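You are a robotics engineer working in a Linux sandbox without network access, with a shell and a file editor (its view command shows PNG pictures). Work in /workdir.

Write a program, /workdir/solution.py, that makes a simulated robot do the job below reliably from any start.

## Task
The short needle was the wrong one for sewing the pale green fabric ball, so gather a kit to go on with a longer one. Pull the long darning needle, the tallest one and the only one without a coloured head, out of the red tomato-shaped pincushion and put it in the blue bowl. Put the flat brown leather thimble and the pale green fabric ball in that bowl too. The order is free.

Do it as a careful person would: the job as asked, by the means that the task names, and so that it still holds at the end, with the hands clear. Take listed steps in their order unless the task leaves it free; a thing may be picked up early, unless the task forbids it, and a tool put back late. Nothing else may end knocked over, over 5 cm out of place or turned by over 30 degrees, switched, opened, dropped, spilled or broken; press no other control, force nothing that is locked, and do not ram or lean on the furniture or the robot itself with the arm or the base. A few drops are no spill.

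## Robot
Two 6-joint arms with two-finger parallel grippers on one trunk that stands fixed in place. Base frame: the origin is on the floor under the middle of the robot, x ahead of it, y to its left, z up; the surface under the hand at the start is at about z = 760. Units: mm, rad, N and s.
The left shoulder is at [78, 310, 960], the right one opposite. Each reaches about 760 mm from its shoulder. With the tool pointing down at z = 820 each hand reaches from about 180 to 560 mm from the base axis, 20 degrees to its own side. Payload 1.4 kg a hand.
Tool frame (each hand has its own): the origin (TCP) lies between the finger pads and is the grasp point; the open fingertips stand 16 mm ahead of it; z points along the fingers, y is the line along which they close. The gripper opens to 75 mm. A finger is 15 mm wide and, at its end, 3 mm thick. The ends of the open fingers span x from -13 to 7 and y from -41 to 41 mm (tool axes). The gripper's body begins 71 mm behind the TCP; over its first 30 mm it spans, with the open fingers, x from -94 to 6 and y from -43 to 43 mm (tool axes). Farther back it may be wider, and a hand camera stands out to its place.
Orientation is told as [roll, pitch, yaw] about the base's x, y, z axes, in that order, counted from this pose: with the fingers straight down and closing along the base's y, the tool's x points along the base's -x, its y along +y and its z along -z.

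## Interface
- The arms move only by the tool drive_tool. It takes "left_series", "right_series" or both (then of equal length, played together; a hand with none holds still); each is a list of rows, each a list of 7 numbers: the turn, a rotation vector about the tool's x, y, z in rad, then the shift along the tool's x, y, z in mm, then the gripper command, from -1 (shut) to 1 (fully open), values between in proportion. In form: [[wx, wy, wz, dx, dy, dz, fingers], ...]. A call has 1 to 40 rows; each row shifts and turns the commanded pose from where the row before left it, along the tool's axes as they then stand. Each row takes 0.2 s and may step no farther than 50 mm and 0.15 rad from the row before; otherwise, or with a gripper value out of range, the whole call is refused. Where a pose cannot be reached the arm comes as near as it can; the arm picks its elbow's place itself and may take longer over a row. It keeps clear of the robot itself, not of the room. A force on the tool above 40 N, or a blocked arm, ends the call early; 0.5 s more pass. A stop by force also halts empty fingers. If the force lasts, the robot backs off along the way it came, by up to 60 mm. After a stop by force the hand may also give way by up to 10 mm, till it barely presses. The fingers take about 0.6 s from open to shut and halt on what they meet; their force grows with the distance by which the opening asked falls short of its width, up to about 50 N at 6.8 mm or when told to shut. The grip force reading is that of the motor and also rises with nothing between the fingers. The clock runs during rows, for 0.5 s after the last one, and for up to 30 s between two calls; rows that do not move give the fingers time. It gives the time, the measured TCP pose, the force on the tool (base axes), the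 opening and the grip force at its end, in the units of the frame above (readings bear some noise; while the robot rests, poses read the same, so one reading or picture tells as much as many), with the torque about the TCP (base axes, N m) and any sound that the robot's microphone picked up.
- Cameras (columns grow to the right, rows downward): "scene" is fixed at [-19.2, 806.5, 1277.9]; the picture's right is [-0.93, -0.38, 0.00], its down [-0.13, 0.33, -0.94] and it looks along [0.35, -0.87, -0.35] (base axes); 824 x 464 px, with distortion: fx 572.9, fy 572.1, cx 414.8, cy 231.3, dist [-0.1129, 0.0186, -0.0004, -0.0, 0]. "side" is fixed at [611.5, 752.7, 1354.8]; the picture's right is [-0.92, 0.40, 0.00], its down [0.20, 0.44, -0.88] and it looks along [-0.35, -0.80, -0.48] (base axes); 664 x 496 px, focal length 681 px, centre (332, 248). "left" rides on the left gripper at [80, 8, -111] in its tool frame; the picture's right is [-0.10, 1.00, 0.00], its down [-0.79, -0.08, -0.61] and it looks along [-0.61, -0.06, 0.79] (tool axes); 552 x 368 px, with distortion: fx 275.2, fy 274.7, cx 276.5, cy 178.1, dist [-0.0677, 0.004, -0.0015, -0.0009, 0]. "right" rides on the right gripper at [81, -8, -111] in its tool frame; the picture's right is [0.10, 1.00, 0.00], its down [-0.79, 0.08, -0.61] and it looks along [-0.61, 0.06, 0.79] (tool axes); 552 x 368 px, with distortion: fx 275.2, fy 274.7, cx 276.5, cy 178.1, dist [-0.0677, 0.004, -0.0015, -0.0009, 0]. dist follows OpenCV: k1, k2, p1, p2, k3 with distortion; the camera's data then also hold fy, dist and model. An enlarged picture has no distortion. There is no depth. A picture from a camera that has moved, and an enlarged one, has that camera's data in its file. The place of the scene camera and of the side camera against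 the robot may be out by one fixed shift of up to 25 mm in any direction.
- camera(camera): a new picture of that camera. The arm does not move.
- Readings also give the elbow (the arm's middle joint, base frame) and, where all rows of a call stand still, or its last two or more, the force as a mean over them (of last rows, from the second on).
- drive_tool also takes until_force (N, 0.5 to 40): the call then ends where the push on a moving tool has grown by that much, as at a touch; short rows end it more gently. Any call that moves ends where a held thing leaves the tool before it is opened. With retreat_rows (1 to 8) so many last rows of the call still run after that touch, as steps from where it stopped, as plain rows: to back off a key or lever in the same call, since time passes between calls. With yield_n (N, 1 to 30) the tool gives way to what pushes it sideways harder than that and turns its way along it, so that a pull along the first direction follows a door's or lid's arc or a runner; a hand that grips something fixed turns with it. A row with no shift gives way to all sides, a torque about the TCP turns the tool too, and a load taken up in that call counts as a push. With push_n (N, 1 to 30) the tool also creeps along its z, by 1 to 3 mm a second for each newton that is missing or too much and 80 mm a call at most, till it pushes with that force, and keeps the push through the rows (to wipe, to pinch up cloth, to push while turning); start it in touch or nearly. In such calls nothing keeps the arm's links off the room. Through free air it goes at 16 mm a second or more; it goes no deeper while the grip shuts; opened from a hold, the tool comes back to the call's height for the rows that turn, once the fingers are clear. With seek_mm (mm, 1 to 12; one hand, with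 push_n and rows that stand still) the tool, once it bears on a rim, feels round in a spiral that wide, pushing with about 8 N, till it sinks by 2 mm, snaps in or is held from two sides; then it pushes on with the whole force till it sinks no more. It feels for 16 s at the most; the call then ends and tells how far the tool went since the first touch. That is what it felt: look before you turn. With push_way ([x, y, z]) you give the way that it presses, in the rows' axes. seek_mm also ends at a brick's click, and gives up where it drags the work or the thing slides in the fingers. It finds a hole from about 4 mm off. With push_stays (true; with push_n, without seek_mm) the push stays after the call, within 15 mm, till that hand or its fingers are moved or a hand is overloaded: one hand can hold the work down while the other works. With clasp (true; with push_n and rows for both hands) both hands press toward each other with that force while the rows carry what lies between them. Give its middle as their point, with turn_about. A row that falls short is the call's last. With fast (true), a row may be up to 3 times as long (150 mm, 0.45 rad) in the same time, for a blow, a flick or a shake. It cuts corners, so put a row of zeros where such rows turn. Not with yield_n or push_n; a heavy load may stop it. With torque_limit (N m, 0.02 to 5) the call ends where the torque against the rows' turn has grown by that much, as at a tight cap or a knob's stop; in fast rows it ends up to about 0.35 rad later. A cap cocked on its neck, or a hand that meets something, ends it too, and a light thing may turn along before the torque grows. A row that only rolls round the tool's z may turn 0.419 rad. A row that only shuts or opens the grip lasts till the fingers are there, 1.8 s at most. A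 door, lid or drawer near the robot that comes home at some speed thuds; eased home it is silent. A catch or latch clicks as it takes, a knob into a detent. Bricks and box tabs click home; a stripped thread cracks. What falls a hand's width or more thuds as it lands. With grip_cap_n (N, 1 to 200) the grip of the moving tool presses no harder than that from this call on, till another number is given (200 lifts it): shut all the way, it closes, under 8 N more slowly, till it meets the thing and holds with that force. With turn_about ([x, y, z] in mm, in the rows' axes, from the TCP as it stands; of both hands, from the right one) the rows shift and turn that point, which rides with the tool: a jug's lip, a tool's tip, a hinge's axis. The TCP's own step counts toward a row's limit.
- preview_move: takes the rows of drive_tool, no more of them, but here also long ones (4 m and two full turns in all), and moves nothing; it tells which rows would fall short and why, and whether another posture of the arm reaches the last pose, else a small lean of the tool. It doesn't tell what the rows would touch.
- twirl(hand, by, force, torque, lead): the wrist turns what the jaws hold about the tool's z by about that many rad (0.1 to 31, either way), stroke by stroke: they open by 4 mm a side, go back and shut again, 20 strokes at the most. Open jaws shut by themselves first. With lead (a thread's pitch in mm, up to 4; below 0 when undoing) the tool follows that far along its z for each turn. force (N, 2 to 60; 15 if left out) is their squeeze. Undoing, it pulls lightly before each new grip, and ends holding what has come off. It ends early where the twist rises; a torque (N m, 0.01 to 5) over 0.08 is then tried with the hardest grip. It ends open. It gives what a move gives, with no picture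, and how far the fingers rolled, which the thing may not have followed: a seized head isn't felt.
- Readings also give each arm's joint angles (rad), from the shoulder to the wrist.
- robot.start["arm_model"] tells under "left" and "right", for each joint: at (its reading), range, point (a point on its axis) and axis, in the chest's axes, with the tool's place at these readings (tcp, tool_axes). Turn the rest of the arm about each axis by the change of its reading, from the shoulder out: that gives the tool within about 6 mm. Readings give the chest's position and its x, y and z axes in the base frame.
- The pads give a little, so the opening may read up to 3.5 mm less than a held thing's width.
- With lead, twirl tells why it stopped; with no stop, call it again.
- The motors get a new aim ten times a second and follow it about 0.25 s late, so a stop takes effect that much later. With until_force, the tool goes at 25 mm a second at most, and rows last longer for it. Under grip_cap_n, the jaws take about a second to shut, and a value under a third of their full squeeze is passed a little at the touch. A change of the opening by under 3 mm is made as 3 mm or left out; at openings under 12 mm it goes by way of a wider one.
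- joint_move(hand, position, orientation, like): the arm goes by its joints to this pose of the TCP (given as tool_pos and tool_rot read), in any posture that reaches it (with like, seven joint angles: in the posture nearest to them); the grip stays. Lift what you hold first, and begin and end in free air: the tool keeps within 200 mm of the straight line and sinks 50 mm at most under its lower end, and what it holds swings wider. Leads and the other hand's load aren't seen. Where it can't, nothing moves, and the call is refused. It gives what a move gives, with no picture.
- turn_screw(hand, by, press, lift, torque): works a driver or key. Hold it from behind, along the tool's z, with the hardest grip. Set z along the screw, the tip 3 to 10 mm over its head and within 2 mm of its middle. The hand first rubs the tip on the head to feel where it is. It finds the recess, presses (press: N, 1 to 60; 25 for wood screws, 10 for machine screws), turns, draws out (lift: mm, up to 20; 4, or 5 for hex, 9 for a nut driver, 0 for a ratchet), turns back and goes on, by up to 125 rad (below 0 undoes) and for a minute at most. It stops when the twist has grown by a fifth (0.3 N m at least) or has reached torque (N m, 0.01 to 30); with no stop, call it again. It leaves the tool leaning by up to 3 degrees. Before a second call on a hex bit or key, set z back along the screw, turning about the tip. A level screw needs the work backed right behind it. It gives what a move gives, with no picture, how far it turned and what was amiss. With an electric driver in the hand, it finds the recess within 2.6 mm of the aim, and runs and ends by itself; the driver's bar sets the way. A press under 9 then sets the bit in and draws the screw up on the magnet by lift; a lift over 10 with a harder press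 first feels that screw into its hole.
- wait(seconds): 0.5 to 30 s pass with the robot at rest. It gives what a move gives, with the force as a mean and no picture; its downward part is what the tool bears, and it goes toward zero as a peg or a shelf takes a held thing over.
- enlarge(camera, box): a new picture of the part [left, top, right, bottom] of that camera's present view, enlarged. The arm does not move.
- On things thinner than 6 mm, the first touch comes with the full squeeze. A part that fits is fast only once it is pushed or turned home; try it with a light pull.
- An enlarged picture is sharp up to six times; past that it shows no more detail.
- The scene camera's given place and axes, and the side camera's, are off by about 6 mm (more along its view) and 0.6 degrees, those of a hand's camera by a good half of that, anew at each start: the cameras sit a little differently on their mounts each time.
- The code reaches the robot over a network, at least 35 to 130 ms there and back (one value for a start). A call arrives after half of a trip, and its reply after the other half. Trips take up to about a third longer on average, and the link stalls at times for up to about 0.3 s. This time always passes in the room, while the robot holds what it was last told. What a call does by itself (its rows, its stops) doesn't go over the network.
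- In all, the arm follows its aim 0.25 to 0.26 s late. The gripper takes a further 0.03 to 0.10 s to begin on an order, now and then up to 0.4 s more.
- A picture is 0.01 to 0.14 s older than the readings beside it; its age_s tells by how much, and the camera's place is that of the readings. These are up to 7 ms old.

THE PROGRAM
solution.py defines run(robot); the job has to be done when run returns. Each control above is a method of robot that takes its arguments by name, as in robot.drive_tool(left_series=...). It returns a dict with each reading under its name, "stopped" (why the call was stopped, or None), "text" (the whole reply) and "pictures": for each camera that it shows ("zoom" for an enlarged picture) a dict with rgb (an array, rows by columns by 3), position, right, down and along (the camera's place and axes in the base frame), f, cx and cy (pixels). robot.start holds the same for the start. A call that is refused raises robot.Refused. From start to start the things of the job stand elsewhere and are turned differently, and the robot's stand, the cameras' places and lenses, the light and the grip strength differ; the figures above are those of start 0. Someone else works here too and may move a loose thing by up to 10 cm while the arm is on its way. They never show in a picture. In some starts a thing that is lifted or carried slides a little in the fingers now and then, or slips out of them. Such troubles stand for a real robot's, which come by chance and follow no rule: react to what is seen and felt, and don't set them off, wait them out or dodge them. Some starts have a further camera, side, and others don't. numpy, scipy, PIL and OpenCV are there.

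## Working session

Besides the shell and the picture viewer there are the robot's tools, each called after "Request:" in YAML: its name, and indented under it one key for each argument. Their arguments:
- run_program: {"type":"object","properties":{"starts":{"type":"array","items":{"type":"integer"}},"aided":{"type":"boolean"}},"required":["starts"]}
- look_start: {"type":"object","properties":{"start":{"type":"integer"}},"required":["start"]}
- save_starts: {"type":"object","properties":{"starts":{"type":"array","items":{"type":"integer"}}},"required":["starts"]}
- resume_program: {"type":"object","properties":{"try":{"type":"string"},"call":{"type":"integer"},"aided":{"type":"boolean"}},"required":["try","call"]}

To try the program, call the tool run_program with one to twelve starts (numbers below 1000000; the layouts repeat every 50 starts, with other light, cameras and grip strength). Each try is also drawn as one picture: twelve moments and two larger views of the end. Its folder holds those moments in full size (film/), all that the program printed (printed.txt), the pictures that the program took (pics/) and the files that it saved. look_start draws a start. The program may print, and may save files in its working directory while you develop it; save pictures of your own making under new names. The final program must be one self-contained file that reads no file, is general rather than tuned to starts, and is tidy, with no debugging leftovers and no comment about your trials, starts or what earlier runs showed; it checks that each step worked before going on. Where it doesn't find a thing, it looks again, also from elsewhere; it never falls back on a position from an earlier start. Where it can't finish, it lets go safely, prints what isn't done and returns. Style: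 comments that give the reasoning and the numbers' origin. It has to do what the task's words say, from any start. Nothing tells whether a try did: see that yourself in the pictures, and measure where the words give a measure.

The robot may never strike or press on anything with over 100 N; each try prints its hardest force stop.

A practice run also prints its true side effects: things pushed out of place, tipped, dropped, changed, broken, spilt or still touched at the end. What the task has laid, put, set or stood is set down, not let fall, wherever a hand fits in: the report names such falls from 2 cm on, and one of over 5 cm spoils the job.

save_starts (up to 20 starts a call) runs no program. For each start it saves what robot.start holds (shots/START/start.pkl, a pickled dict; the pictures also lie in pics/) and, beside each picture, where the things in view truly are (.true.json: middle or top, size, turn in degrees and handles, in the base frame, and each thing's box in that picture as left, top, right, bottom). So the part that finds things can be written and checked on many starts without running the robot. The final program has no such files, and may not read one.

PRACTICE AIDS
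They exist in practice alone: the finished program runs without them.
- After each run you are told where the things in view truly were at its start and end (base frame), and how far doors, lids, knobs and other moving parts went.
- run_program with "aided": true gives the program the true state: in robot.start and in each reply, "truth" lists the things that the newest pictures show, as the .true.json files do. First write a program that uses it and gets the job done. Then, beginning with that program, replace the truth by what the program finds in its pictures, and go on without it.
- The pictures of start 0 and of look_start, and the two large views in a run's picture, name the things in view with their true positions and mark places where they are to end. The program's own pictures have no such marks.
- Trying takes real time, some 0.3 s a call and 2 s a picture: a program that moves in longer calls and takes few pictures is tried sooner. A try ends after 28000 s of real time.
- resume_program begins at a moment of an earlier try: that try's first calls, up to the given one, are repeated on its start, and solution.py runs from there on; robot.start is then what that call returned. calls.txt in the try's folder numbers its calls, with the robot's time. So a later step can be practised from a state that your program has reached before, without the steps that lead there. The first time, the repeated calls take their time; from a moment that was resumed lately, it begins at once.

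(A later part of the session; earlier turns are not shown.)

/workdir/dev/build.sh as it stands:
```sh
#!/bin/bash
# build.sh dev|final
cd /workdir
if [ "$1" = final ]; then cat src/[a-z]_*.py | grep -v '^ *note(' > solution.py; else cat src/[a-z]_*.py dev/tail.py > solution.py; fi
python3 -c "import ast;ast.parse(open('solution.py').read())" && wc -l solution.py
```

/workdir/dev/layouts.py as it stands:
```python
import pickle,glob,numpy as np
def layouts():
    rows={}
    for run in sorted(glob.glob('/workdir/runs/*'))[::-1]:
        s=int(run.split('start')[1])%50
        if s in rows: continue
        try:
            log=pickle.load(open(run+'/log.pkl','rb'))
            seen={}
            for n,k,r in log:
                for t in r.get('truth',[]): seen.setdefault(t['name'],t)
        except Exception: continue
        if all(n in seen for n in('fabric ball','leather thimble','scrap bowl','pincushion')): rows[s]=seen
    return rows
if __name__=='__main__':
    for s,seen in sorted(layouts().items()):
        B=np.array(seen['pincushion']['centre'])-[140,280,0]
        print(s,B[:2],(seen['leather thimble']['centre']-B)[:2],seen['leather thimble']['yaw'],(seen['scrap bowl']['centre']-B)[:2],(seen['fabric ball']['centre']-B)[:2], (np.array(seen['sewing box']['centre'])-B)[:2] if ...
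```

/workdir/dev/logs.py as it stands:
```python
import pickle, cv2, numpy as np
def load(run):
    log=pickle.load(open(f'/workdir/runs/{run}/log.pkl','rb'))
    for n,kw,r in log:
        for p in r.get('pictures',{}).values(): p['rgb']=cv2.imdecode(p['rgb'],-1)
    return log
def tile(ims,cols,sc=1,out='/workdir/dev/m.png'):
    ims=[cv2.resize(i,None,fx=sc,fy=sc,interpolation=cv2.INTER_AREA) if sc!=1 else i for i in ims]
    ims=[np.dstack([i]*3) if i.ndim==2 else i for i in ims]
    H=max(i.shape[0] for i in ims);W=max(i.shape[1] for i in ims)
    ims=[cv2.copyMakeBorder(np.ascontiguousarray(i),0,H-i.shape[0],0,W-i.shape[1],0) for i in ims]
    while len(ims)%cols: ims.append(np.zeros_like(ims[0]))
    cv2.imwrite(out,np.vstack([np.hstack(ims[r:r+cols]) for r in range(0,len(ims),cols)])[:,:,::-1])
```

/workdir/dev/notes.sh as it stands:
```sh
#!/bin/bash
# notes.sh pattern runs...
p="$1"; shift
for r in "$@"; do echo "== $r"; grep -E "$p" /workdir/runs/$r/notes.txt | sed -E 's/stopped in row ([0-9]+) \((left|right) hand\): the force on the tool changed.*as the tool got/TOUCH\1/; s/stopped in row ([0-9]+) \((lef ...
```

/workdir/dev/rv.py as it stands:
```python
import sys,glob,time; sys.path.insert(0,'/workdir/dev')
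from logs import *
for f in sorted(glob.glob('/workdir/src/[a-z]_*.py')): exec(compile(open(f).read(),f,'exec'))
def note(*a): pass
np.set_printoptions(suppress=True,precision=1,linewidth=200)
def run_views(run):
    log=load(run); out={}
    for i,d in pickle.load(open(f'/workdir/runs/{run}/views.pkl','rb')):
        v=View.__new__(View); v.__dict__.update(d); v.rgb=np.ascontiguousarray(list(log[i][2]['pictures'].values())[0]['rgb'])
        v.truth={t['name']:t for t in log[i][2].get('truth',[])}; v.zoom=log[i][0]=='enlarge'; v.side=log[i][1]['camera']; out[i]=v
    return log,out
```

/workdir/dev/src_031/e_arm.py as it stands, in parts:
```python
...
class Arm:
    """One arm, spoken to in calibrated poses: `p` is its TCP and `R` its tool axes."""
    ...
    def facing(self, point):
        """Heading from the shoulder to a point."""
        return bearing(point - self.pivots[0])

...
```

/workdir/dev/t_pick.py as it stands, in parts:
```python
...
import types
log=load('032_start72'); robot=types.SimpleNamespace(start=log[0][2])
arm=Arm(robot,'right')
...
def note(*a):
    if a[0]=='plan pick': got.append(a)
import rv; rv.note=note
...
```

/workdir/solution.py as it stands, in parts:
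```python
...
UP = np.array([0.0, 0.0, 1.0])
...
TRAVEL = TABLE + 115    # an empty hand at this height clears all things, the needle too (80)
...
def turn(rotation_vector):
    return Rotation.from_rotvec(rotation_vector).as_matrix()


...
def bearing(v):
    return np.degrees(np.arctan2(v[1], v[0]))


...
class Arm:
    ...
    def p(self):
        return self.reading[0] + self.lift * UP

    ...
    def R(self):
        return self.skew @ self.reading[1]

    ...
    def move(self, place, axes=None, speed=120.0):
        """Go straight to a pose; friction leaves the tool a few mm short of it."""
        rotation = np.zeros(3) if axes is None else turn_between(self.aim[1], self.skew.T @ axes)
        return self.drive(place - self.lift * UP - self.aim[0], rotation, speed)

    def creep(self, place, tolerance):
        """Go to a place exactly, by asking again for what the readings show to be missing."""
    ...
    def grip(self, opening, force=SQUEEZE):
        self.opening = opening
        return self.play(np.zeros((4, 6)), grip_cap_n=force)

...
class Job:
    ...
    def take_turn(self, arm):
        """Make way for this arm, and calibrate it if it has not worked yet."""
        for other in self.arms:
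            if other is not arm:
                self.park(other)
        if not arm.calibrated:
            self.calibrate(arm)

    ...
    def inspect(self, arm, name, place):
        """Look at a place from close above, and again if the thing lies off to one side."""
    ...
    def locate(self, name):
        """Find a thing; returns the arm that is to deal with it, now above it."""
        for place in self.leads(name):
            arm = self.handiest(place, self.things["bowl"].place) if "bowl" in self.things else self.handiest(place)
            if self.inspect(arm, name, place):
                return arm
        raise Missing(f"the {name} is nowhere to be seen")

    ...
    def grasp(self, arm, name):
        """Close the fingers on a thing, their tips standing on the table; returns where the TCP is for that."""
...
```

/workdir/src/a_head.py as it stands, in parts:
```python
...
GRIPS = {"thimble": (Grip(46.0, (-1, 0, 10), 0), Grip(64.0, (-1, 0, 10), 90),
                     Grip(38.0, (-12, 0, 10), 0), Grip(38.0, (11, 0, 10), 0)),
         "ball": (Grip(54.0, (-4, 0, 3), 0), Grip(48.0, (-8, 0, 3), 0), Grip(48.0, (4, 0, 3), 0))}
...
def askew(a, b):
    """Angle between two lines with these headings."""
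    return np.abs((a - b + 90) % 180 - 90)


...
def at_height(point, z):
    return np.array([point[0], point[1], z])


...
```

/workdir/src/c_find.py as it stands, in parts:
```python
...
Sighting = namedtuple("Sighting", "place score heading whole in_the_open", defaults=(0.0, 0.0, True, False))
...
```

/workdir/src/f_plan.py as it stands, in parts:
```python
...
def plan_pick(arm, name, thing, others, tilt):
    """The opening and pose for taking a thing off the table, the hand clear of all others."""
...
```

```bash
cd /workdir && cat > dev/t_pick2.py <<'E'
from rv import *
import rv, types
from layouts import layouts
log=load('032_start72'); robot=types.SimpleNamespace(start=log[0][2])
arm=Arm(robot,'right')
got=[]
def note(*a):
    if a[0]=='plan pick': got.append(a)
rv.note=note
for s,T in sorted(layouts().items()):
    S=lambda n,z=None: Sighting(at_height(T[n]['centre'],z or T[n]['centre'][2])*1.0,1,T[n]['yaw'])
    things={'bowl':S('scrap bowl',803),'thimble':S('leather thimble'),'ball':S('fabric ball'),'pincushion':S('pincushion')}
    out=[]
    for name,tilt in (('thimble',0),('ball',20)):
        got.clear(); th=things.pop(name); p=plan_pick(arm,name,th,things,tilt)
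        out.append('None' if p is None else '%s m%d g%d swing %4.0f tilt %2.0f skew %2.0f'%(name,got[0][2],GRIPS[name].index(got[0][3]),(got[0][5]-arm.facing(th.place)+180)%360-180,got[0][7],askew(got[0][5],th.heading)*(name!='ball')))
    print(s,' | '.join(out))
E
python3 dev/t_pick2.py
```

```text
0 thimble m10 g0 swing  -40 tilt  0 skew  2 | ball m10 g0 swing    0 tilt 20 skew  0
1 thimble m10 g0 swing  -70 tilt  0 skew  3 | ball m10 g0 swing    0 tilt 20 skew  0
2 thimble m10 g0 swing   25 tilt  0 skew  1 | ball m10 g0 swing    0 tilt 20 skew  0
3 thimble m10 g0 swing   60 tilt  0 skew  0 | ball m10 g0 swing    0 tilt 20 skew  0
4 thimble m10 g0 swing   70 tilt 25 skew  0 | ball m10 g0 swing    0 tilt 20 skew  0
5 thimble m10 g0 swing  -20 tilt 25 skew  0 | ball m10 g0 swing    0 tilt 20 skew  0
6 thimble m10 g0 swing  -80 tilt  0 skew  2 | ball m10 g0 swing    0 tilt 20 skew  0
7 thimble m10 g0 swing   30 tilt  0 skew  2 | ball m10 g0 swing    0 tilt 20 skew  0
8 thimble m10 g0 swing  -35 tilt  0 skew  2 | ball m10 g0 swing    0 tilt 20 skew  0
9 thimble m10 g0 swing   45 tilt  0 skew  2 | ball m10 g0 swing    0 tilt 20 skew  0
10 thimble m10 g0 swing -105 tilt  0 skew  1 | ball m10 g0 swing    0 tilt 20 skew  0
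11 thimble m10 g0 swing  -90 tilt  0 skew  2 | ball m10 g0 swing    0 tilt 20 skew  0
12 thimble m10 g0 swing  -80 tilt  0 skew  0 | ball m10 g0 swing    0 tilt 20 skew  0
13 thimble m10 g0 swing  -30 tilt  0 skew  3 | ball m10 g0 swing    0 tilt 20 skew  0
14 thimble m10 g0 swing  -75 tilt  0 skew  1 | ball m10 g0 swing    0 tilt 20 skew  0
15 thimble m10 g0 swing   55 tilt  0 skew  3 | ball m10 g0 swing    0 tilt 20 skew  0
16 thimble m10 g0 swing  -25 tilt  0 skew  0 | ball m10 g0 swing    0 tilt 20 skew  0
17 thimble m10 g0 swing   15 tilt  0 skew  2 | ball m10 g0 swing    0 tilt 20 skew  0
18 thimble m10 g0 swing   65 tilt  0 skew  1 | ball m10 g0 swing    0 tilt 20 skew  0
19 thimble m10 g0 swing  -80 tilt  0 skew  1 | ball m10 g0 swing    0 tilt 20 skew  0
20 thimble m10 g0 swing   40 tilt  0 skew  2 | ball m10 g0 swing    0 tilt 20 skew  0
21 thimble m10 g0 swing   60 tilt  0 skew  2 | ball m10 g0 swing    0 tilt 20 skew  0
22 thimble m10 g0 swing  -15 tilt 15 skew  1 | ball m10 g0 swing    0 tilt 20 skew  0
23 thimble m10 g0 swing   40 tilt  0 skew  2 | ball m10 g0 swing    0 tilt 20 skew  0
24 thimble m10 g0 swing  -70 tilt  0 skew  2 | ball m10 g0 swing    0 tilt 20 skew  0
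25 thimble m10 g0 swing  -25 tilt  0 skew  0 | ball m10 g0 swing    0 tilt 20 skew  0
26 thimble m10 g0 swing  -15 tilt 20 skew  3 | ball m10 g0 swing    0 tilt 20 skew  0
27 thimble m10 g0 swing   70 tilt  0 skew  2 | ball m10 g0 swing    0 tilt 20 skew  0
28 thimble m10 g0 swing    0 tilt  0 skew  2 | ball m10 g0 swing    0 tilt 20 skew  0
29 thimble m10 g0 swing  -70 tilt  0 skew  2 | ball m10 g0 swing    0 tilt 20 skew  0
```

```bash
cd /workdir && cat > dev/exp_hold2.py <<'E'

def _run(robot):
    job = Job(robot); arm = job.arms[1]; job.take_turn(arm)
    def truth():
        for t in robot.log[-1][2].get('truth', []):
            if 'leather' in t['name']: return t
        return {}
    real_grip = arm.grip
    home = None
    for force in (6, 20) * 6:
        out = []
        try:
            job.load = None
            job.inspect(arm, "thimble", job.things["thimble"].place) or job.locate("thimble")
            arm.grip = lambda opening, f=force: real_grip(opening, force)
            job.grasp(arm, "thimble"); i0 = len(robot.log) - 1
            out.append('%.1f/%.0fN' % (arm.width, arm.squeeze))
            base, R0 = arm.p.copy(), arm.R.copy()
            if home is None: home = np.array([min(base[0], 450.0), job.things["ball"].place[1] - 90, base[2]])
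            arm.move(base + 50 * UP, speed=50)
            sgn = 1 if bearing(-R0[:, 0]) < arm.facing(base) else -1
            for c in range(9):
                if arm.width < 4: break
                arm.move(at_height(home, base[2] + 50) + np.array([-20.0, -130, 0]) * (c % 2), turn(sgn * 0.5 * (c % 2) * UP) @ R0, speed=80)
                t = truth()
                if t and arm.width >= 4:
                    d = (np.array(t['centre']) - arm.reading[0]) @ arm.reading[1]
                    out.append('%.1f:%.0f,%.0f' % (arm.width, d[0], d[2]))
            if arm.width < 4: out.append('LOST')
            else:
                arm.move(at_height(home, base[2] + 15), speed=40); arm.creep(at_height(home, base[2] + 3), 2)
            arm.grip(min(75, arm.width + 20)); arm.move(at_height(arm.p, TRAVEL))
            t = [t for n, k, r in robot.log for t in r.get('truth', []) if 'leather' in t['name']][-1]
            job.things["thimble"] = Sighting(at_height(t['centre'], 766.0), 1.0)
            note('EXP', force, i0, ' '.join(out))
        except Trouble as e:
            note('EXP', force, str(e)[:50])
E
dev/build.sh dev && cat dev/exp_hold2.py >> solution.py
```

```text
1441 solution.py
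```

Request:
run_program:
  starts: [72,54,28,57,63,20]
  aided: true

```text
start 72: the program ran to its end; ended at 619 s after 386 calls; force stops 0; side effects: thimble was dropped, not set down; leather thimble was let fall 5 cm into its place; picture: runs/033_start72/film.png
truly, at the start (base frame, mm): scrap bowl middle [458.0, -13.0, 782.0], turned 57.0 degrees; leather thimble middle [538.0, -209.0, 766.0], turned 175.0 degrees; fabric ball middle [430.0, -130.0, 775.0], turned -90.0 degrees
truly, at the end (base frame, mm): scrap bowl middle [458.0, -13.0, 782.0], turned 57.0 degrees; leather thimble middle [448.0, -238.0, 764.0], turned 174.0 degrees; fabric ball middle [430.0, -130.0, 775.0], turned -90.0 degrees; threaded needle middle [429.0, -138.0, 781.0], turned 83.0 degrees; sewing box lid middle [741.0, -281.0, 813.0], turned to -0.0 degrees (shut 0.0, open 93.0); sewing box middle [742.0, -281.0, 785.0], turned -91.0 degrees; glass-headed pin middle [566.0, 127.0, 802.0], turned 81.0 degrees; stray fabric scrap middle [734.0, -9.0, 766.0], its own corners [[728.0, 5.0, 766.0], [727.0, -17.0, 766.0], [739.0, -18.0, 766.0], [740.0, -7.0, 766.0]], 100% lying open; fabric scrap middle [780.0, -76.0, 766.0], its own corners [[777.0, -71.0, 766.0], [775.0, -81.0, 766.0], [782.0, -84.0, 766.0], [785.0, -70.0, 767.0]], 100% lying open; glass-headed pin middle [584.0, 135.0, 804.0], turned 133.0 degrees; fabric scrap middle [795.0, -74.0, 766.0], its own corners [[786.0, -69.0, 767.0], [784.0, -78.0, 766.0], [803.0, -79.0, 766.0], [809.0, -70.0, 766.0]], 100% lying open; fabric scrap middle [799.0, -66.0, 766.0], its own corners [[790.0, -61.0, 766.0], [787.0, -71.0, 766.0], [810.0, -72.0, 766.0], [810.0, -61.0, 766.0]], 100% lying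 open; fabric scrap middle [798.0, -58.0, 766.0], its own corners [[793.0, -57.0, 766.0], [793.0, -63.0, 766.0], [803.0, -62.0, 766.0], [802.0, -52.0, 766.0]], 100% lying open; pincushion middle [570.0, 150.0, 782.0], turned 90.0 degrees; glass-headed pin middle [593.0, 152.0, 802.0], turned -176.0 degrees; cake of beeswax middle [767.0, -461.0, 775.0], turned -90.0 degrees
truly, parts that move: sewing box lid turns from 0 (shut) to 93 (open) degrees: -0 at the start, -0 to -0 on the way, -0 at the end; bail of the small aluminium pot turns from 0 (shut) to 165 (open) degrees: -0 at the start, -0 to -0 on the way, -0 at the end; second drawer of the notions chest slides from 0 (shut) to 140 (open) mm: 0 at the start, 0 to 0 on the way, 0 at the end; third drawer of the notions chest slides from 0 (shut) to 140 (open) mm: 0 at the start, 0 to 0 on the way, 0 at the end; bottom drawer of the notions chest slides from 0 (shut) to 140 (open) mm: 0 at the start, 0 to 0 on the way, 0 at the end; lid of the recipe box turns from 0 (shut) to 110 (open) degrees: -0 at the start, -0 to -0 on the way, -0 at the end; winder spindle turns from 0 (shut) to 360 (open) degrees: 0 at the start, 0 to 0 on the way, 0 at the end; top drawer of the notions chest slides from 0 (shut) to 140 (open) mm: 0 at the start, 0 to 0 on the way, 0 at the end

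start 54: the program ran to its end; ended at 672 s after 401 calls; force stops 0; side effects: leather thimble was let fall 5 cm into its place; picture: runs/033_start54/film.png
truly, at the start (base frame, mm): scrap bowl middle [488.0, -6.0, 782.0], turned 92.0 degrees; leather thimble middle [551.0, -184.0, 766.0], turned -97.0 degrees; fabric ball middle [430.0, -130.0, 775.0], turned -90.0 degrees
truly, at the end (base frame, mm): long darning needle middle [583.0, 169.0, 811.0], turned -124.0 degrees; scrap bowl middle [488.0, -6.0, 782.0], turned 92.0 degrees; leather thimble middle [449.0, -222.0, 764.0], turned 15.0 degrees; fabric ball middle [430.0, -130.0, 775.0], turned -90.0 degrees; sewing box lid middle [741.0, -281.0, 813.0], turned to -0.0 degrees (shut 0.0, open 93.0); sewing box middle [742.0, -281.0, 785.0], turned -91.0 degrees; stray fabric scrap middle [734.0, -9.0, 766.0], its own corners [[728.0, 5.0, 766.0], [727.0, -17.0, 766.0], [739.0, -18.0, 766.0], [740.0, -7.0, 766.0]], 100% lying open; fabric scrap middle [780.0, -76.0, 766.0], its own corners [[777.0, -71.0, 766.0], [775.0, -81.0, 766.0], [782.0, -84.0, 766.0], [785.0, -70.0, 767.0]], 100% lying open; fabric scrap middle [795.0, -74.0, 766.0], its own corners [[786.0, -69.0, 767.0], [784.0, -78.0, 766.0], [803.0, -79.0, 766.0], [809.0, -70.0, 766.0]], 100% lying open; fabric scrap middle [799.0, -66.0, 766.0], its own corners [[790.0, -61.0, 766.0], [787.0, -71.0, 766.0], [810.0, -72.0, 766.0], [810.0, -61.0, 766.0]], 100% lying open; glass-headed pin middle [548.0, 158.0, 802.0], turned -21.0 degrees; pincushion middle [570.0, 150.0, 782.0], turned 90.0 degrees; cake of beeswax middle [767.0, -461.0, 775.0], turned -90.0 degrees; second drawer of the notions chest middle [781.0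, -460.0, 889.0], slid to 0.0 (shut 0.0, open 140.0); third drawer of the notions chest middle [781.0, -460.0, 833.0], slid to 0.0 (shut 0.0, open 140.0); fabric scrap middle [812.0, -52.0, 766.0], its own corners [[809.0, -40.0, 766.0], [808.0, -62.0, 766.0], [812.0, -62.0, 766.0], [820.0, -44.0, 767.0]], 100% lying open
truly, parts that move: sewing box lid turns from 0 (shut) to 93 (open) degrees: -0 at the start, -0 to -0 on the way, -0 at the end; bail of the small aluminium pot turns from 0 (shut) to 165 (open) degrees: -0 at the start, -0 to -0 on the way, -0 at the end; third drawer of the notions chest slides from 0 (shut) to 140 (open) mm: 0 at the start, 0 to 0 on the way, 0 at the end; bottom drawer of the notions chest slides from 0 (shut) to 140 (open) mm: 0 at the start, 0 to 0 on the way, 0 at the end; second drawer of the notions chest slides from 0 (shut) to 140 (open) mm: 0 at the start, 0 to 0 on the way, 0 at the end; top drawer of the notions chest slides from 0 (shut) to 140 (open) mm: 0 at the start, 0 to 0 on the way, 0 at the end; lid of the recipe box turns from 0 (shut) to 110 (open) degrees: -0 at the start, -0 to -0 on the way, -0 at the end; winder spindle turns from 0 (shut) to 360 (open) degrees: 0 at the start, 0 to 0 on the way, 0 at the end

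start 28: the program ran to its end; ended at 644 s after 392 calls; force stops 0; side effects: leather thimble was let fall 2 cm into its place; picture: runs/033_start28/film.png
truly, at the start (base frame, mm): scrap bowl middle [408.0, -50.0, 782.0], turned -155.0 degrees; leather thimble middle [463.0, -271.0, 766.0], turned -178.0 degrees; fabric ball middle [380.0, -180.0, 775.0], turned -90.0 degrees; pot of finished beads middle [630.0, 415.0, 790.0], turned 10.0 degrees; finished fabric bead middle [630.0, 415.0, 777.0], turned -90.0 degrees; finished fabric bead middle [630.0, 443.0, 777.0], turned -90.0 degrees; finished fabric bead middle [630.0, 386.0, 777.0], turned -90.0 degrees; finished fabric bead middle [655.0, 429.0, 777.0], turned -90.0 degrees; finished fabric bead middle [655.0, 400.0, 777.0], turned -90.0 degrees; bail of the pot of finished beads middle [680.0, 424.0, 822.0], turned to -0.0 degrees (shut 0.0, open 165.0); sewing box lid middle [691.0, -331.0, 813.0], turned to -0.0 degrees (shut 0.0, open 93.0); small thread reel middle [667.0, -462.0, 898.0], turned -90.0 degrees; sewing box middle [692.0, -331.0, 785.0], turned -91.0 degrees; pincushion middle [520.0, 100.0, 782.0], turned 90.0 degrees
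truly, at the end (base frame, mm): long darning needle middle [533.0, 119.0, 811.0], turned -124.0 degrees; scrap bowl middle [408.0, -50.0, 782.0], turned -155.0 degrees; leather thimble middle [437.0, -304.0, 766.0], turned -167.0 degrees; fabric ball middle [380.0, -180.0, 775.0], turned -90.0 degrees; threaded needle middle [379.0, -188.0, 781.0], turned 83.0 degrees; sewing box lid middle [691.0, -331.0, 813.0], turned to -0.0 degrees (shut 0.0, open 93.0); sewing box middle [692.0, -331.0, 785.0], turned -91.0 degrees; small thread reel middle [667.0, -462.0, 898.0], turned -90.0 degrees; stray fabric scrap middle [684.0, -59.0, 766.0], its own corners [[678.0, -45.0, 766.0], [677.0, -67.0, 766.0], [689.0, -68.0, 766.0], [690.0, -57.0, 766.0]], 100% lying open; second drawer of the notions chest middle [731.0, -510.0, 889.0], slid to 0.0 (shut 0.0, open 140.0); third drawer of the notions chest middle [731.0, -510.0, 833.0], slid to 0.0 (shut 0.0, open 140.0); top drawer of the notions chest middle [731.0, -510.0, 945.0], slid to 0.0 (shut 0.0, open 140.0); bottom drawer of the notions chest middle [731.0, -510.0, 777.0], slid to 0.0 (shut 0.0, open 140.0); notions chest middle [735.0, -510.0, 874.0], turned -90.0 degrees; glass-headed pin middle [502.0, 90.0, 804.0], turned 30.0 degrees; flat box for recipe sheets middle [748.0, -496.0, 994.0], turned -90.0 degrees
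truly, parts that move: bail of the pot of finished beads turns from 0 (shut) to 165 (open) degrees: -0 at the start, -0 to -0 on the way, -0 at the end; sewing box lid turns from 0 (shut) to 93 (open) degrees: -0 at the start, -0 to -0 on the way, -0 at the end; second drawer of the notions chest slides from 0 (shut) to 140 (open) mm: 0 at the start, 0 to 0 on the way, 0 at the end; top drawer of the notions chest slides from 0 (shut) to 140 (open) mm: 0 at the start, 0 to 0 on the way, 0 at the end; third drawer of the notions chest slides from 0 (shut) to 140 (open) mm: 0 at the start, 0 to 0 on the way, 0 at the end; bail of the small aluminium pot turns from 0 (shut) to 165 (open) degrees: -0 at the start, -0 to -0 on the way, -0 at the end; bottom drawer of the notions chest slides from 0 (shut) to 140 (open) mm: 0 at the start, 0 to 0 on the way, 0 at the end; lid of the recipe box turns from 0 (shut) to 110 (open) degrees: -0 at the start, -0 to -0 on the way, -0 at the end

start 57: the program ran to its end; ended at 678 s after 399 calls; force stops 0; side effects: leather thimble was let fall 5 cm into its place; picture: runs/033_start57/film.png
truly, at the start (base frame, mm): scrap bowl middle [359.0, -20.0, 782.0], turned 24.0 degrees; leather thimble middle [451.0, -211.0, 766.0], turned -135.0 degrees; fabric ball middle [380.0, -180.0, 775.0], turned -90.0 degrees; pot of finished beads middle [630.0, 415.0, 790.0], turned 10.0 degrees; finished fabric bead middle [630.0, 415.0, 777.0], turned -90.0 degrees; finished fabric bead middle [630.0, 443.0, 777.0], turned -90.0 degrees; finished fabric bead middle [630.0, 386.0, 777.0], turned -90.0 degrees; finished fabric bead middle [655.0, 429.0, 777.0], turned -90.0 degrees; finished fabric bead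 middle [655.0, 400.0, 777.0], turned -90.0 degrees; sewing box lid middle [691.0, -331.0, 813.0], turned to -0.0 degrees (shut 0.0, open 93.0); bail of the pot of finished beads middle [680.0, 424.0, 822.0], turned to -0.0 degrees (shut 0.0, open 165.0); sewing box middle [692.0, -331.0, 785.0], turned -91.0 degrees
truly, at the end (base frame, mm): scrap bowl middle [359.0, -20.0, 782.0], turned 24.0 degrees; leather thimble middle [446.0, -270.0, 766.0], turned 168.0 degrees; fabric ball middle [380.0, -180.0, 775.0], turned -90.0 degrees; threaded needle middle [379.0, -188.0, 781.0], turned 83.0 degrees; sewing box lid middle [691.0, -331.0, 813.0], turned to -0.0 degrees (shut 0.0, open 93.0); sewing box middle [692.0, -331.0, 785.0], turned -91.0 degrees; stray fabric scrap middle [684.0, -59.0, 766.0], its own corners [[678.0, -45.0, 766.0], [677.0, -67.0, 766.0], [689.0, -68.0, 766.0], [690.0, -57.0, 766.0]], 100% lying open; fabric scrap middle [730.0, -126.0, 766.0], its own corners [[727.0, -121.0, 766.0], [725.0, -131.0, 766.0], [732.0, -134.0, 766.0], [735.0, -120.0, 767.0]], 100% lying open; fabric scrap middle [735.0, -131.0, 766.0], its own corners [[733.0, -127.0, 767.0], [731.0, -135.0, 766.0], [737.0, -136.0, 766.0], [739.0, -127.0, 766.0]], 100% lying open; fabric scrap middle [748.0, -136.0, 766.0], its own corners [[742.0, -131.0, 766.0], [749.0, -140.0, 766.0], [752.0, -141.0, 766.0], [750.0, -133.0, 766.0]], 100% lying open; fabric scrap middle [745.0, -124.0, 766.0], its own corners [[736.0, -119.0, 767.0], [734.0, -128.0, 766.0], [753.0, -129.0, 766.0], [759.0, -120.0, 766.0]], 100% lying open; fabric scrap middle [749.0, -116.0, 766.0], its own corners [[740.0, -111.0, 766.0], [737.0, -121.0, 766.0], [760.0, -122.0, 766.0], [760.0, -111.0, 766.0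]], 100% lying open; fabric scrap middle [762.0, -102.0, 766.0], its own corners [[759.0, -89.0, 766.0], [758.0, -112.0, 766.0], [762.0, -112.0, 766.0], [770.0, -94.0, 767.0]], 100% lying open; second drawer of the notions chest middle [731.0, -510.0, 889.0], slid to 0.0 (shut 0.0, open 140.0); third drawer of the notions chest middle [731.0, -510.0, 833.0], slid to 0.0 (shut 0.0, open 140.0); fabric scrap middle [772.0, -114.0, 766.0], its own corners [[763.0, -109.0, 766.0], [765.0, -117.0, 766.0], [783.0, -121.0, 767.0], [777.0, -110.0, 766.0]], 100% lying open
truly, parts that move: sewing box lid turns from 0 (shut) to 93 (open) degrees: -0 at the start, -0 to -0 on the way, -0 at the end; bail of the pot of finished beads turns from 0 (shut) to 165 (open) degrees: -0 at the start, -0 to -0 on the way, -0 at the end; third drawer of the notions chest slides from 0 (shut) to 140 (open) mm: 0 at the start, 0 to 0 on the way, 0 at the end; second drawer of the notions chest slides from 0 (shut) to 140 (open) mm: 0 at the start, 0 to 0 on the way, 0 at the end; top drawer of the notions chest slides from 0 (shut) to 140 (open) mm: 0 at the start, 0 to 0 on the way, 0 at the end; lid of the recipe box turns from 0 (shut) to 110 (open) degrees: -0 at the start, -0 to -0 on the way, -0 at the end; bottom drawer of the notions chest slides from 0 (shut) to 140 (open) mm: 0 at the start, 0 to 0 on the way, 0 at the end

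start 63: the program ran to its end; ended at 733 s after 430 calls; force stops 0; side effects: none; picture: runs/033_start63/film.png
truly, at the start (base frame, mm): scrap bowl middle [393.0, 28.0, 782.0], turned 104.0 degrees; leather thimble middle [459.0, -110.0, 766.0], turned -2.0 degrees; fabric ball middle [380.0, -130.0, 775.0], turned -90.0 degrees; pot of finished beads middle [630.0, 465.0, 790.0], turned 10.0 degrees; pincushion middle [520.0, 150.0, 782.0], turned 90.0 degrees; finished fabric bead middle [630.0, 465.0, 777.0], turned -90.0 degrees; finished fabric bead middle [630.0, 436.0, 777.0], turned -90.0 degrees; finished fabric bead middle [630.0, 493.0, 777.0], turned -90.0 degrees
truly, at the end (base frame, mm): scrap bowl middle [393.0, 28.0, 782.0], turned 104.0 degrees; leather thimble middle [454.0, -229.0, 766.0], turned -28.0 degrees; fabric ball middle [380.0, -130.0, 775.0], turned -90.0 degrees; sewing box lid middle [691.0, -281.0, 813.0], turned to -0.0 degrees (shut 0.0, open 93.0); sewing box middle [692.0, -281.0, 785.0], turned -91.0 degrees; stray fabric scrap middle [684.0, -9.0, 766.0], its own corners [[678.0, 5.0, 766.0], [677.0, -17.0, 766.0], [689.0, -18.0, 766.0], [690.0, -7.0, 766.0]], 100% lying open; fabric scrap middle [730.0, -76.0, 766.0], its own corners [[727.0, -71.0, 766.0], [725.0, -81.0, 766.0], [732.0, -84.0, 766.0], [735.0, -70.0, 767.0]], 100% lying open; fabric scrap middle [735.0, -81.0, 766.0], its own corners [[733.0, -77.0, 767.0], [731.0, -85.0, 766.0], [737.0, -86.0, 766.0], [739.0, -77.0, 766.0]], 100% lying open; fabric scrap middle [748.0, -86.0, 766.0], its own corners [[742.0, -81.0, 766.0], [749.0, -90.0, 766.0], [752.0, -91.0, 766.0], [750.0, -83.0, 766.0]], 100% lying open; fabric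 scrap middle [738.0, -64.0, 766.0], its own corners [[735.0, -60.0, 766.0], [735.0, -69.0, 766.0], [740.0, -68.0, 766.0], [742.0, -59.0, 766.0]], 100% lying open; fabric scrap middle [745.0, -74.0, 766.0], its own corners [[736.0, -69.0, 767.0], [734.0, -78.0, 766.0], [753.0, -79.0, 766.0], [759.0, -70.0, 766.0]], 100% lying open; fabric scrap middle [749.0, -81.0, 766.0], its own corners [[744.0, -78.0, 766.0], [744.0, -85.0, 766.0], [754.0, -85.0, 766.0], [755.0, -77.0, 766.0]], 100% lying open; fabric scrap middle [749.0, -66.0, 766.0], its own corners [[740.0, -61.0, 766.0], [737.0, -71.0, 766.0], [760.0, -72.0, 766.0], [760.0, -61.0, 766.0]], 100% lying open; fabric scrap middle [748.0, -58.0, 766.0], its own corners [[743.0, -57.0, 766.0], [743.0, -63.0, 766.0], [753.0, -62.0, 766.0], [752.0, -52.0, 766.0]], 100% lying open; second drawer of the notions chest middle [731.0, -460.0, 889.0], slid to 0.0 (shut 0.0, open 140.0); fabric scrap middle [752.0, -37.0, 766.0], its own corners [[749.0, -30.0, 766.0], [748.0, -42.0, 766.0], [758.0, -40.0, 766.0], [758.0, -40.0, 766.0]], 100% lying open
truly, parts that move: sewing box lid turns from 0 (shut) to 93 (open) degrees: -0 at the start, -0 to -0 on the way, -0 at the end; third drawer of the notions chest slides from 0 (shut) to 140 (open) mm: 0 at the start, 0 to 0 on the way, 0 at the end; bottom drawer of the notions chest slides from 0 (shut) to 140 (open) mm: 0 at the start, 0 to 0 on the way, 0 at the end; second drawer of the notions chest slides from 0 (shut) to 140 (open) mm: 0 at the start, 0 to 0 on the way, 0 at the end; top drawer of the notions chest slides from 0 (shut) to 140 (open) mm: 0 at the start, 0 to 0 on the way, 0 at the end; lid of the recipe box turns from 0 (shut) to 110 (open) degrees: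 -0 at the start, -0 to -0 on the way, -0 at the end; winder spindle turns from 0 (shut) to 360 (open) degrees: 0 at the start, 0 to 0 on the way, 0 at the end

start 20: the program crashed; ended at 54 s after 40 calls; force stops 0; side effects: thimble is still touched; picture: runs/033_start20/film.png
truly, at the start (base frame, mm): scrap bowl middle [364.0, 32.0, 782.0], turned -166.0 degrees; leather thimble middle [443.0, -231.0, 766.0], turned -128.0 degrees; fabric ball middle [380.0, -130.0, 775.0], turned -90.0 degrees; finished fabric bead middle [605.0, 479.0, 777.0], turned -90.0 degrees; pot of finished beads middle [630.0, 465.0, 790.0], turned 10.0 degrees; finished fabric bead middle [630.0, 436.0, 777.0], turned -90.0 degrees; finished fabric bead middle [630.0, 465.0, 777.0], turned -90.0 degrees; finished fabric bead middle [630.0, 493.0, 777.0], turned -90.0 degrees; pincushion middle [520.0, 150.0, 782.0], turned 90.0 degrees; finished fabric bead middle [655.0, 450.0, 777.0], turned -90.0 degrees; finished fabric bead middle [655.0, 479.0, 777.0], turned -90.0 degrees; bail of the pot of finished beads middle [680.0, 474.0, 822.0], turned to -0.0 degrees (shut 0.0, open 165.0); sewing box lid middle [691.0, -281.0, 813.0], turned to -0.0 degrees (shut 0.0, open 93.0)
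truly, at the end (base frame, mm): scrap bowl middle [364.0, 32.0, 782.0], turned -166.0 degrees; leather thimble middle [444.0, -233.0, 766.0], turned -132.0 degrees; fabric ball middle [380.0, -130.0, 775.0], turned -90.0 degrees; threaded needle middle [379.0, -138.0, 781.0], turned 83.0 degrees; small thread reel middle [602.0, -246.0, 785.0], turned -90.0 degrees; sewing box middle [692.0, -281.0, 785.0], turned -91.0 degrees; sewing box lid middle [691.0, -281.0, 813.0], turned to -0.0 degrees (shut 0.0, open 93.0); stray fabric scrap middle [684.0, -9.0, 766.0], its own corners [[678.0, 5.0, 766.0], [677.0, -17.0, 766.0], [689.0, -18.0, 766.0], [690.0, -7.0, 766.0]], 100% lying open; fabric scrap middle [745.0, -74.0, 766.0], its own corners [[736.0, -69.0, 767.0], [734.0, -78.0, 766.0], [753.0, -79.0, 766.0], [759.0, -70.0, 766.0]], 100% lying open; fabric scrap middle [749.0, -66.0, 766.0], its own corners [[740.0, -61.0, 766.0], [737.0, -71.0, 766.0], [760.0, -72.0, 766.0], [760.0, -61.0, 766.0]], 100% lying open; fabric scrap middle [762.0, -52.0, 766.0], its own corners [[759.0, -39.0, 766.0], [758.0, -62.0, 766.0], [762.0, -62.0, 766.0], [770.0, -44.0, 767.0]], 100% lying open; fabric scrap middle [772.0, -64.0, 766.0], its own corners [[763.0, -59.0, 766.0], [765.0, -67.0, 766.0], [783.0, -71.0, 767.0], [777.0, -60.0, 766.0]], 100% lying open; third drawer of the notions chest middle [731.0, -460.0, 833.0], slid to 0.0 (shut 0.0, open 140.0); fabric scrap middle [775.0, -51.0, 766.0], its own corners [[766.0, -50.0, 766.0], [770.0, -58.0, 766.0], [782.0, -52.0, 766.0], [781.0, -42.0, 766.0]], 100% lying open; fabric scrap middle [769.0, -37.0, 766.0], its own corners [[766.0, -30.0, 766.0], [762.0, -41.0, 766.0], [770.0, -44.0, 766.0], [777.0, -33.0, 766.0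]], 100% lying open; fabric scrap middle [774.0, -43.0, 766.0], its own corners [[776.0, -35.0, 766.0], [768.0, -48.0, 766.0], [773.0, -50.0, 766.0], [780.0, -38.0, 766.0]], 100% lying open
truly, parts that move: bail of the pot of finished beads turns from 0 (shut) to 165 (open) degrees: -0 at the start, -0 to -0 on the way, -0 at the end; sewing box lid turns from 0 (shut) to 93 (open) degrees: -0 at the start, -0 to -0 on the way, -0 at the end; bail of the small aluminium pot turns from 0 (shut) to 165 (open) degrees: -0 at the start, -0 to -0 on the way, -0 at the end; second drawer of the notions chest slides from 0 (shut) to 140 (open) mm: 0 at the start, 0 to 0 on the way, 0 at the end; top drawer of the notions chest slides from 0 (shut) to 140 (open) mm: 0 at the start, 0 to 0 on the way, 0 at the end; third drawer of the notions chest slides from 0 (shut) to 140 (open) mm: 0 at the start, 0 to 0 on the way, 0 at the end; bottom drawer of the notions chest slides from 0 (shut) to 140 (open) mm: 0 at the start, 0 to 0 on the way, 0 at the end
Traceback (most recent call last):
  File "solution.py", line 1437, in run
    try: _run(LOG[0])
         ~~~~^^^^^^^^
  File "solution.py", line 1460, in _run
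    if home is None: home = np.array([min(base[0], 450.0), job.things["ball"].place[1] - 90, base[2]])
                                                           ~~~~~~~~~~^^^^^^^^
KeyError: 'ball'

Traceback (most recent call last):
  File "solution.py", line 1437, in run
    try: _run(LOG[0])
         ~~~~^^^^^^^^
  File "solution.py", line 1460, in _run
    if home is None: home = np.array([min(base[0], 450.0), job.things["ball"].place[1] - 90, base[2]])
                                                           ~~~~~~~~~~^^^^^^^^
KeyError: 'ball'
```

```bash
cd /workdir && for r in runs/033_*; do echo == $r; grep EXP $r/notes.txt | sort -k3,3n -s | cut -c1-150; done; dev/notes.sh 'survey' 033_start20
```

```text
== runs/033_start20
== runs/033_start28
[47] EXP 6 30 22.0/4N 22.0:1,10 22.0:-0,11 22.0:1,9 22.0:-1,10 22.0:1,9 22.0:-1,10 22.0:2,9 22.0:-1,10 22.0:0,10
[113] EXP 6 99 21.5/4N 21.5:1,12 21.5:2,12 21.5:1,11 21.5:2,13 21.5:2,12 21.0:2,14 21.0:1,13 21.0:2,14 21.0:1,12
[173] EXP 6 159 21.5/6N 21.2:0,9 21.2:2,10 21.2:1,9 21.2:2,10 21.2:1,10 21.2:2,10 21.2:0,9 21.2:1,10 21.2:1,9
[239] EXP 6 225 22.0/4N 22.0:-1,10 22.0:1,10 22.0:-0,9 22.0:0,10 22.0:-1,9 22.0:0,10 22.0:-1,10 22.0:0,10 22.0:-0,9
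[297] EXP 6 288 21.5/4N 21.5:-0,11 21.5:-0,12 21.5:1,12 21.5:-1,12 21.5:0,12 LOST
[363] EXP 6 349 20.5/7N 20.5:2,12 20.5:2,12 20.5:1,11 20.5:3,13 20.5:1,12 20.5:2,13 20.2:2,13 20.2:2,13 20.0:1,14
[80] EXP 20 70 19.0/18N 19.0:3,10 19.0:2,10 19.0:2,11 18.8:1,10 19.0:2,10 18.8:1,10 LOST
[140] EXP 20 132 19.0/18N 19.0:3,12 19.0:3,12 18.2:2,12 18.2:3,13 LOST
[206] EXP 20 192 19.0/17N 19.0:-1,10 19.0:1,10 19.0:0,10 19.0:1,10 19.0:-0,10 19.0:0,10 19.0:-1,9 19.0:1,10 19.0:-0,10
[268] EXP 20 258 19.0/17N 19.0:-0,10 19.0:-1,10 19.0:-0,10 18.5:-2,11 18.5:-0,10 13.0:-1,57 LOST
[330] EXP 20 316 19.0/16N 18.5:1,12 18.5:1,12 18.2:-0,12 18.2:-0,13 18.0:1,12 18.0:1,13 18.0:1,12 18.0:1,13 18.0:1,12
[392] EXP 20 382 18.8/16N 18.8:1,12 18.8:2,13 18.8:1,12 18.8:1,12 18.8:0,12 18.8:1,13 LOST
== runs/033_start54
[42] EXP 6 32 21.6/3N 21.6:-2,10 21.6:0,9 21.6:-3,10 21.1:1,10 21.1:-2,10 20.8:0,10 LOST
[99] EXP 6 91 21.3/5N 21.3:-4,12 21.3:-1,12 21.3:-4,12 10.3:2,61 LOST
[173] EXP 6 158 21.3/6N 21.3:-3,10 21.3:-1,10 21.3:-3,9 21.3:-0,10 21.1:-3,11 21.1:0,11 21.1:-2,11 21.1:-0,10 21.1:-2,11
[230] EXP 6 220 21.9/4N 20.0:-2,10 20.0:-1,10 20.0:-2,11 20.0:-1,11 20.0:-3,11 20.0:-1,11 LOST
[301] EXP 6 287 19.7/8N 19.7:-0,12 19.7:-0,12 19.7:-1,12 19.7:-1,12 19.7:-1,11 19.7:-1,12 19.2:-0,13 19.2:-1,13 19.2:-0,12
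[364] EXP 6 357 20.0/8N 20.0:-1,12 20.0:-1,12 19.7:-1,12 LOST
[72] EXP 20 62 19.2/16N 18.6:-6,10 18.6:-2,9 18.6:-5,10 18.6:-3,9 18.4:-5,10 18.4:-2,10 LOST
[136] EXP 20 122 18.9/15N 18.6:-3,10 18.6:-1,9 18.6:-2,9 18.6:-1,9 18.6:-3,10 18.6:-1,9 18.6:-3,9 18.6:-0,10 18.6:-3,9
[200] EXP 20 192 18.9/16N 18.9:-3,10 18.9:-2,9 18.9:-3,10 18.1:-2,10 LOST
[264] EXP 20 250 18.9/15N 18.6:-2,12 17.8:-1,13 17.8:-2,12 17.8:-1,12 17.8:-2,13 17.8:-1,12 17.8:-2,12 17.8:-2,12 17.8:-2,12
[338] EXP 20 321 18.6/16N 18.6:-2,12 18.1:-2,12 18.1:-2,12 18.1:-3,13 18.1:-2,11 18.1:-2,12 18.1:-2,12 18.1:-2,12 18.1:-2,12
[401] EXP 20 387 18.4/16N 18.4:3,12 18.4:3,12 18.4:3,12 18.4:3,12 18.4:3,12 18.4:3,12 18.4:2,12 18.4:3,12 18.4:3,12
== runs/033_start57
[46] EXP 6 32 21.7/4N 21.7:-2,9 21.7:-3,10 21.7:-2,9 21.7:-3,10 21.7:-2,9 21.7:-2,9 21.7:-1,9 21.7:-3,10 21.7:-1,9
[100] EXP 6 95 21.7/4N 21.7:2,12 LOST
[168] EXP 6 154 21.4/5N 21.4:1,12 21.4:4,12 21.4:1,12 21.4:4,12 21.4:2,12 21.4:4,12 21.4:1,11 21.4:5,12 21.4:2,12
[234] EXP 6 220 21.4/6N 21.4:5,10 21.4:4,9 21.4:4,10 21.4:4,10 21.1:3,10 21.1:3,10 21.1:4,11 21.1:2,11 21.1:3,10
[297] EXP 6 286 20.5/9N 20.1:3,12 20.1:6,12 20.1:3,12 20.1:6,12 20.1:2,12 20.1:7,13 20.1:3,12 LOST
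[365] EXP 6 351 21.1/6N 21.1:1,10 21.1:0,10 21.1:1,10 21.1:-3,11 21.1:-1,11 21.1:-2,12 21.1:-1,10 21.1:-3,11 21.1:-1,11
[75] EXP 20 66 18.9/16N 18.9:-1,9 18.9:-1,9 18.3:0,10 18.3:-1,11 18.3:1,10 LOST
[134] EXP 20 120 18.9/17N 18.9:3,11 18.9:6,12 18.9:3,11 18.9:5,13 18.9:3,12 18.9:5,12 18.9:3,12 18.9:6,13 18.9:2,11
[197] EXP 20 187 18.9/15N 18.6:2,12 18.6:5,12 18.6:2,12 18.6:5,13 18.6:1,11 18.6:6,13 LOST
[266] EXP 20 254 19.2/16N 18.9:1,9 18.9:-0,10 18.9:1,9 18.9:-1,10 18.9:2,10 18.9:-1,9 18.6:1,10 18.6:-1,10 LOST
[331] EXP 20 316 19.2/17N 19.2:3,10 19.2:2,10 19.2:3,9 19.2:2,9 18.9:3,10 18.9:2,10 18.9:4,11 18.9:2,10 18.9:3,11
[399] EXP 20 385 19.2/17N 18.9:2,10 18.9:-0,9 18.9:1,9 18.9:0,10 18.9:2,9 18.9:-1,9 18.9:1,9 18.9:-1,10 18.9:1,9
== runs/033_start63
[49] EXP 6 32 21.2/4N 21.2:2,10 21.2:1,11 21.2:2,10 21.2:2,11 21.2:1,10 21.2:1,10 21.2:1,10 21.2:1,11 21.2:2,10
[118] EXP 6 104 21.6/4N 21.6:-4,10 21.6:-6,10 21.6:-6,10 21.6:-6,11 21.6:-6,10 21.6:-6,10 21.6:-6,9 21.6:-5,10 21.6:-5,9
[186] EXP 6 172 21.6/5N 21.6:-4,11 21.6:-6,11 21.6:-5,10 21.6:-6,11 21.6:-5,10 21.6:-6,11 21.6:-6,10 21.6:-6,10 21.6:-6,10
[254] EXP 6 240 21.2/6N 21.2:-3,11 21.2:-3,11 21.2:-3,10 21.2:-3,10 21.2:-4,10 21.2:-3,11 21.2:-3,10 21.2:-4,10 21.2:-3,11
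[324] EXP 6 307 20.9/7N 20.9:-4,10 20.9:-4,11 20.9:-5,9 20.9:-4,10 20.9:-4,10 20.9:-5,11 20.9:-4,10 20.9:-5,10 20.9:-4,9
[395] EXP 6 378 21.2/5N 21.2:-5,10 21.2:-6,10 21.2:-6,10 21.2:-6,10 21.2:-6,9 21.2:-6,10 21.2:-6,10 21.2:-6,11 21.2:-6,9
[85] EXP 20 71 18.7/16N 18.7:-3,10 18.7:-4,10 18.7:-3,10 18.7:-3,11 18.7:-3,10 18.7:-3,10 18.7:-3,9 18.7:-3,11 18.7:-3,10
[152] EXP 20 138 18.7/17N 18.7:-6,10 18.7:-6,11 18.7:-6,10 18.7:-7,11 18.7:-6,10 18.7:-6,11 18.7:-7,10 18.7:-6,11 18.7:-6,10
[220] EXP 20 206 18.7/17N 18.7:-3,10 18.7:-3,10 18.7:-3,9 18.7:-3,11 18.7:-3,10 18.7:-3,11 18.7:-2,9 18.7:-3,10 18.7:-3,9
[287] EXP 20 273 18.7/17N 18.7:-6,10 18.7:-8,11 18.7:-6,10 18.7:-7,11 18.7:-7,10 18.7:-7,11 18.7:-7,11 18.7:-7,11 18.7:-8,10
[358] EXP 20 343 18.7/17N 18.7:-4,11 18.7:-5,11 18.7:-5,10 18.7:-6,11 18.7:-5,9 18.7:-5,11 18.7:-5,10 18.7:-5,11 18.7:-5,10
[430] EXP 20 415 18.7/17N 18.7:-5,10 18.7:-5,10 18.7:-4,9 18.7:-5,10 18.7:-5,9 18.7:-5,10 18.7:-4,10 18.7:-5,11 18.7:-4,9
== runs/033_start72
[40] EXP 6 30 19.9/8N 19.9:-0,12 19.9:-1,12 19.9:-1,11 19.9:-1,11 19.9:-0,12 19.8:-2,13 LOST
[91] EXP 6 86 21.7/4N 21.7:0,12 LOST
[161] EXP 6 147 20.3/7N 20.3:1,12 20.3:-0,13 20.3:-0,12 20.3:-0,12 20.1:-0,12 20.1:-0,13 20.1:-0,12 20.1:-1,12 20.1:0,11
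[219] EXP 6 205 21.1/6N 21.1:-2,10 21.1:-1,10 21.1:-2,9 21.1:-1,9 21.1:-2,10 21.1:-1,9 21.1:-3,10 20.9:-3,12 20.9:-4,12
[285] EXP 6 271 19.8/11N 20.1:-2,11 20.1:-3,11 20.1:-2,10 20.1:-2,10 20.1:-2,9 20.1:-3,10 20.1:-2,10 20.1:-3,10 20.1:-2,9
[355] EXP 6 341 21.5/5N 21.5:-2,11 21.5:-2,10 21.5:-3,10 21.5:-2,10 21.5:-3,9 21.5:-3,10 21.5:-2,10 21.5:-4,10 21.3:-3,10
[67] EXP 20 60 18.8/17N 18.4:-2,11 18.4:-1,10 18.4:-2,11 LOST
[124] EXP 20 110 18.6/17N 18.6:-3,12 18.6:-2,11 18.6:-4,12 18.6:-2,12 18.6:-3,11 18.6:-2,12 18.2:-3,12 18.2:-2,12 18.2:-3,11
[186] EXP 20 180 18.8/16N 18.8:-2,13 18.8:-3,12 LOST
[252] EXP 20 238 19.2/16N 18.8:-1,10 18.2:-3,10 18.2:-2,10 18.2:-3,11 18.2:-2,10 18.2:-2,10 18.2:-1,10 18.2:-2,10 18.2:-1,10
[321] EXP 20 305 19.0/16N 18.8:-0,10 18.8:-2,10 18.8:-1,9 18.8:-2,10 18.8:-1,9 18.8:-1,10 18.8:-1,10 18.8:-1,10 18.8:-1,10
[386] EXP 20 374 19.2/16N 18.8:-1,10 18.8:-1,10 18.8:-1,10 18.8:-2,10 18.8:-1,10 18.6:-2,10 18.6:-1,10 18.6:-2,10 LOST
== 033_start20
[16] survey ball (([565.4 271.9 775.5] 0.11))
[16] survey pincushion (([522.4 170.7 782. ] 1.00))
[16] survey thimble (([ 449.3 -221.5  766. ] 0.77) ([569.3  76.9 766. ] 0.10) ([364.6 147.3 766. ] 0.15))
[16] survey bowl (([364.6  46.  803. ] 0.94) ([575.6 -23.3 803. ] 0.12))
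```

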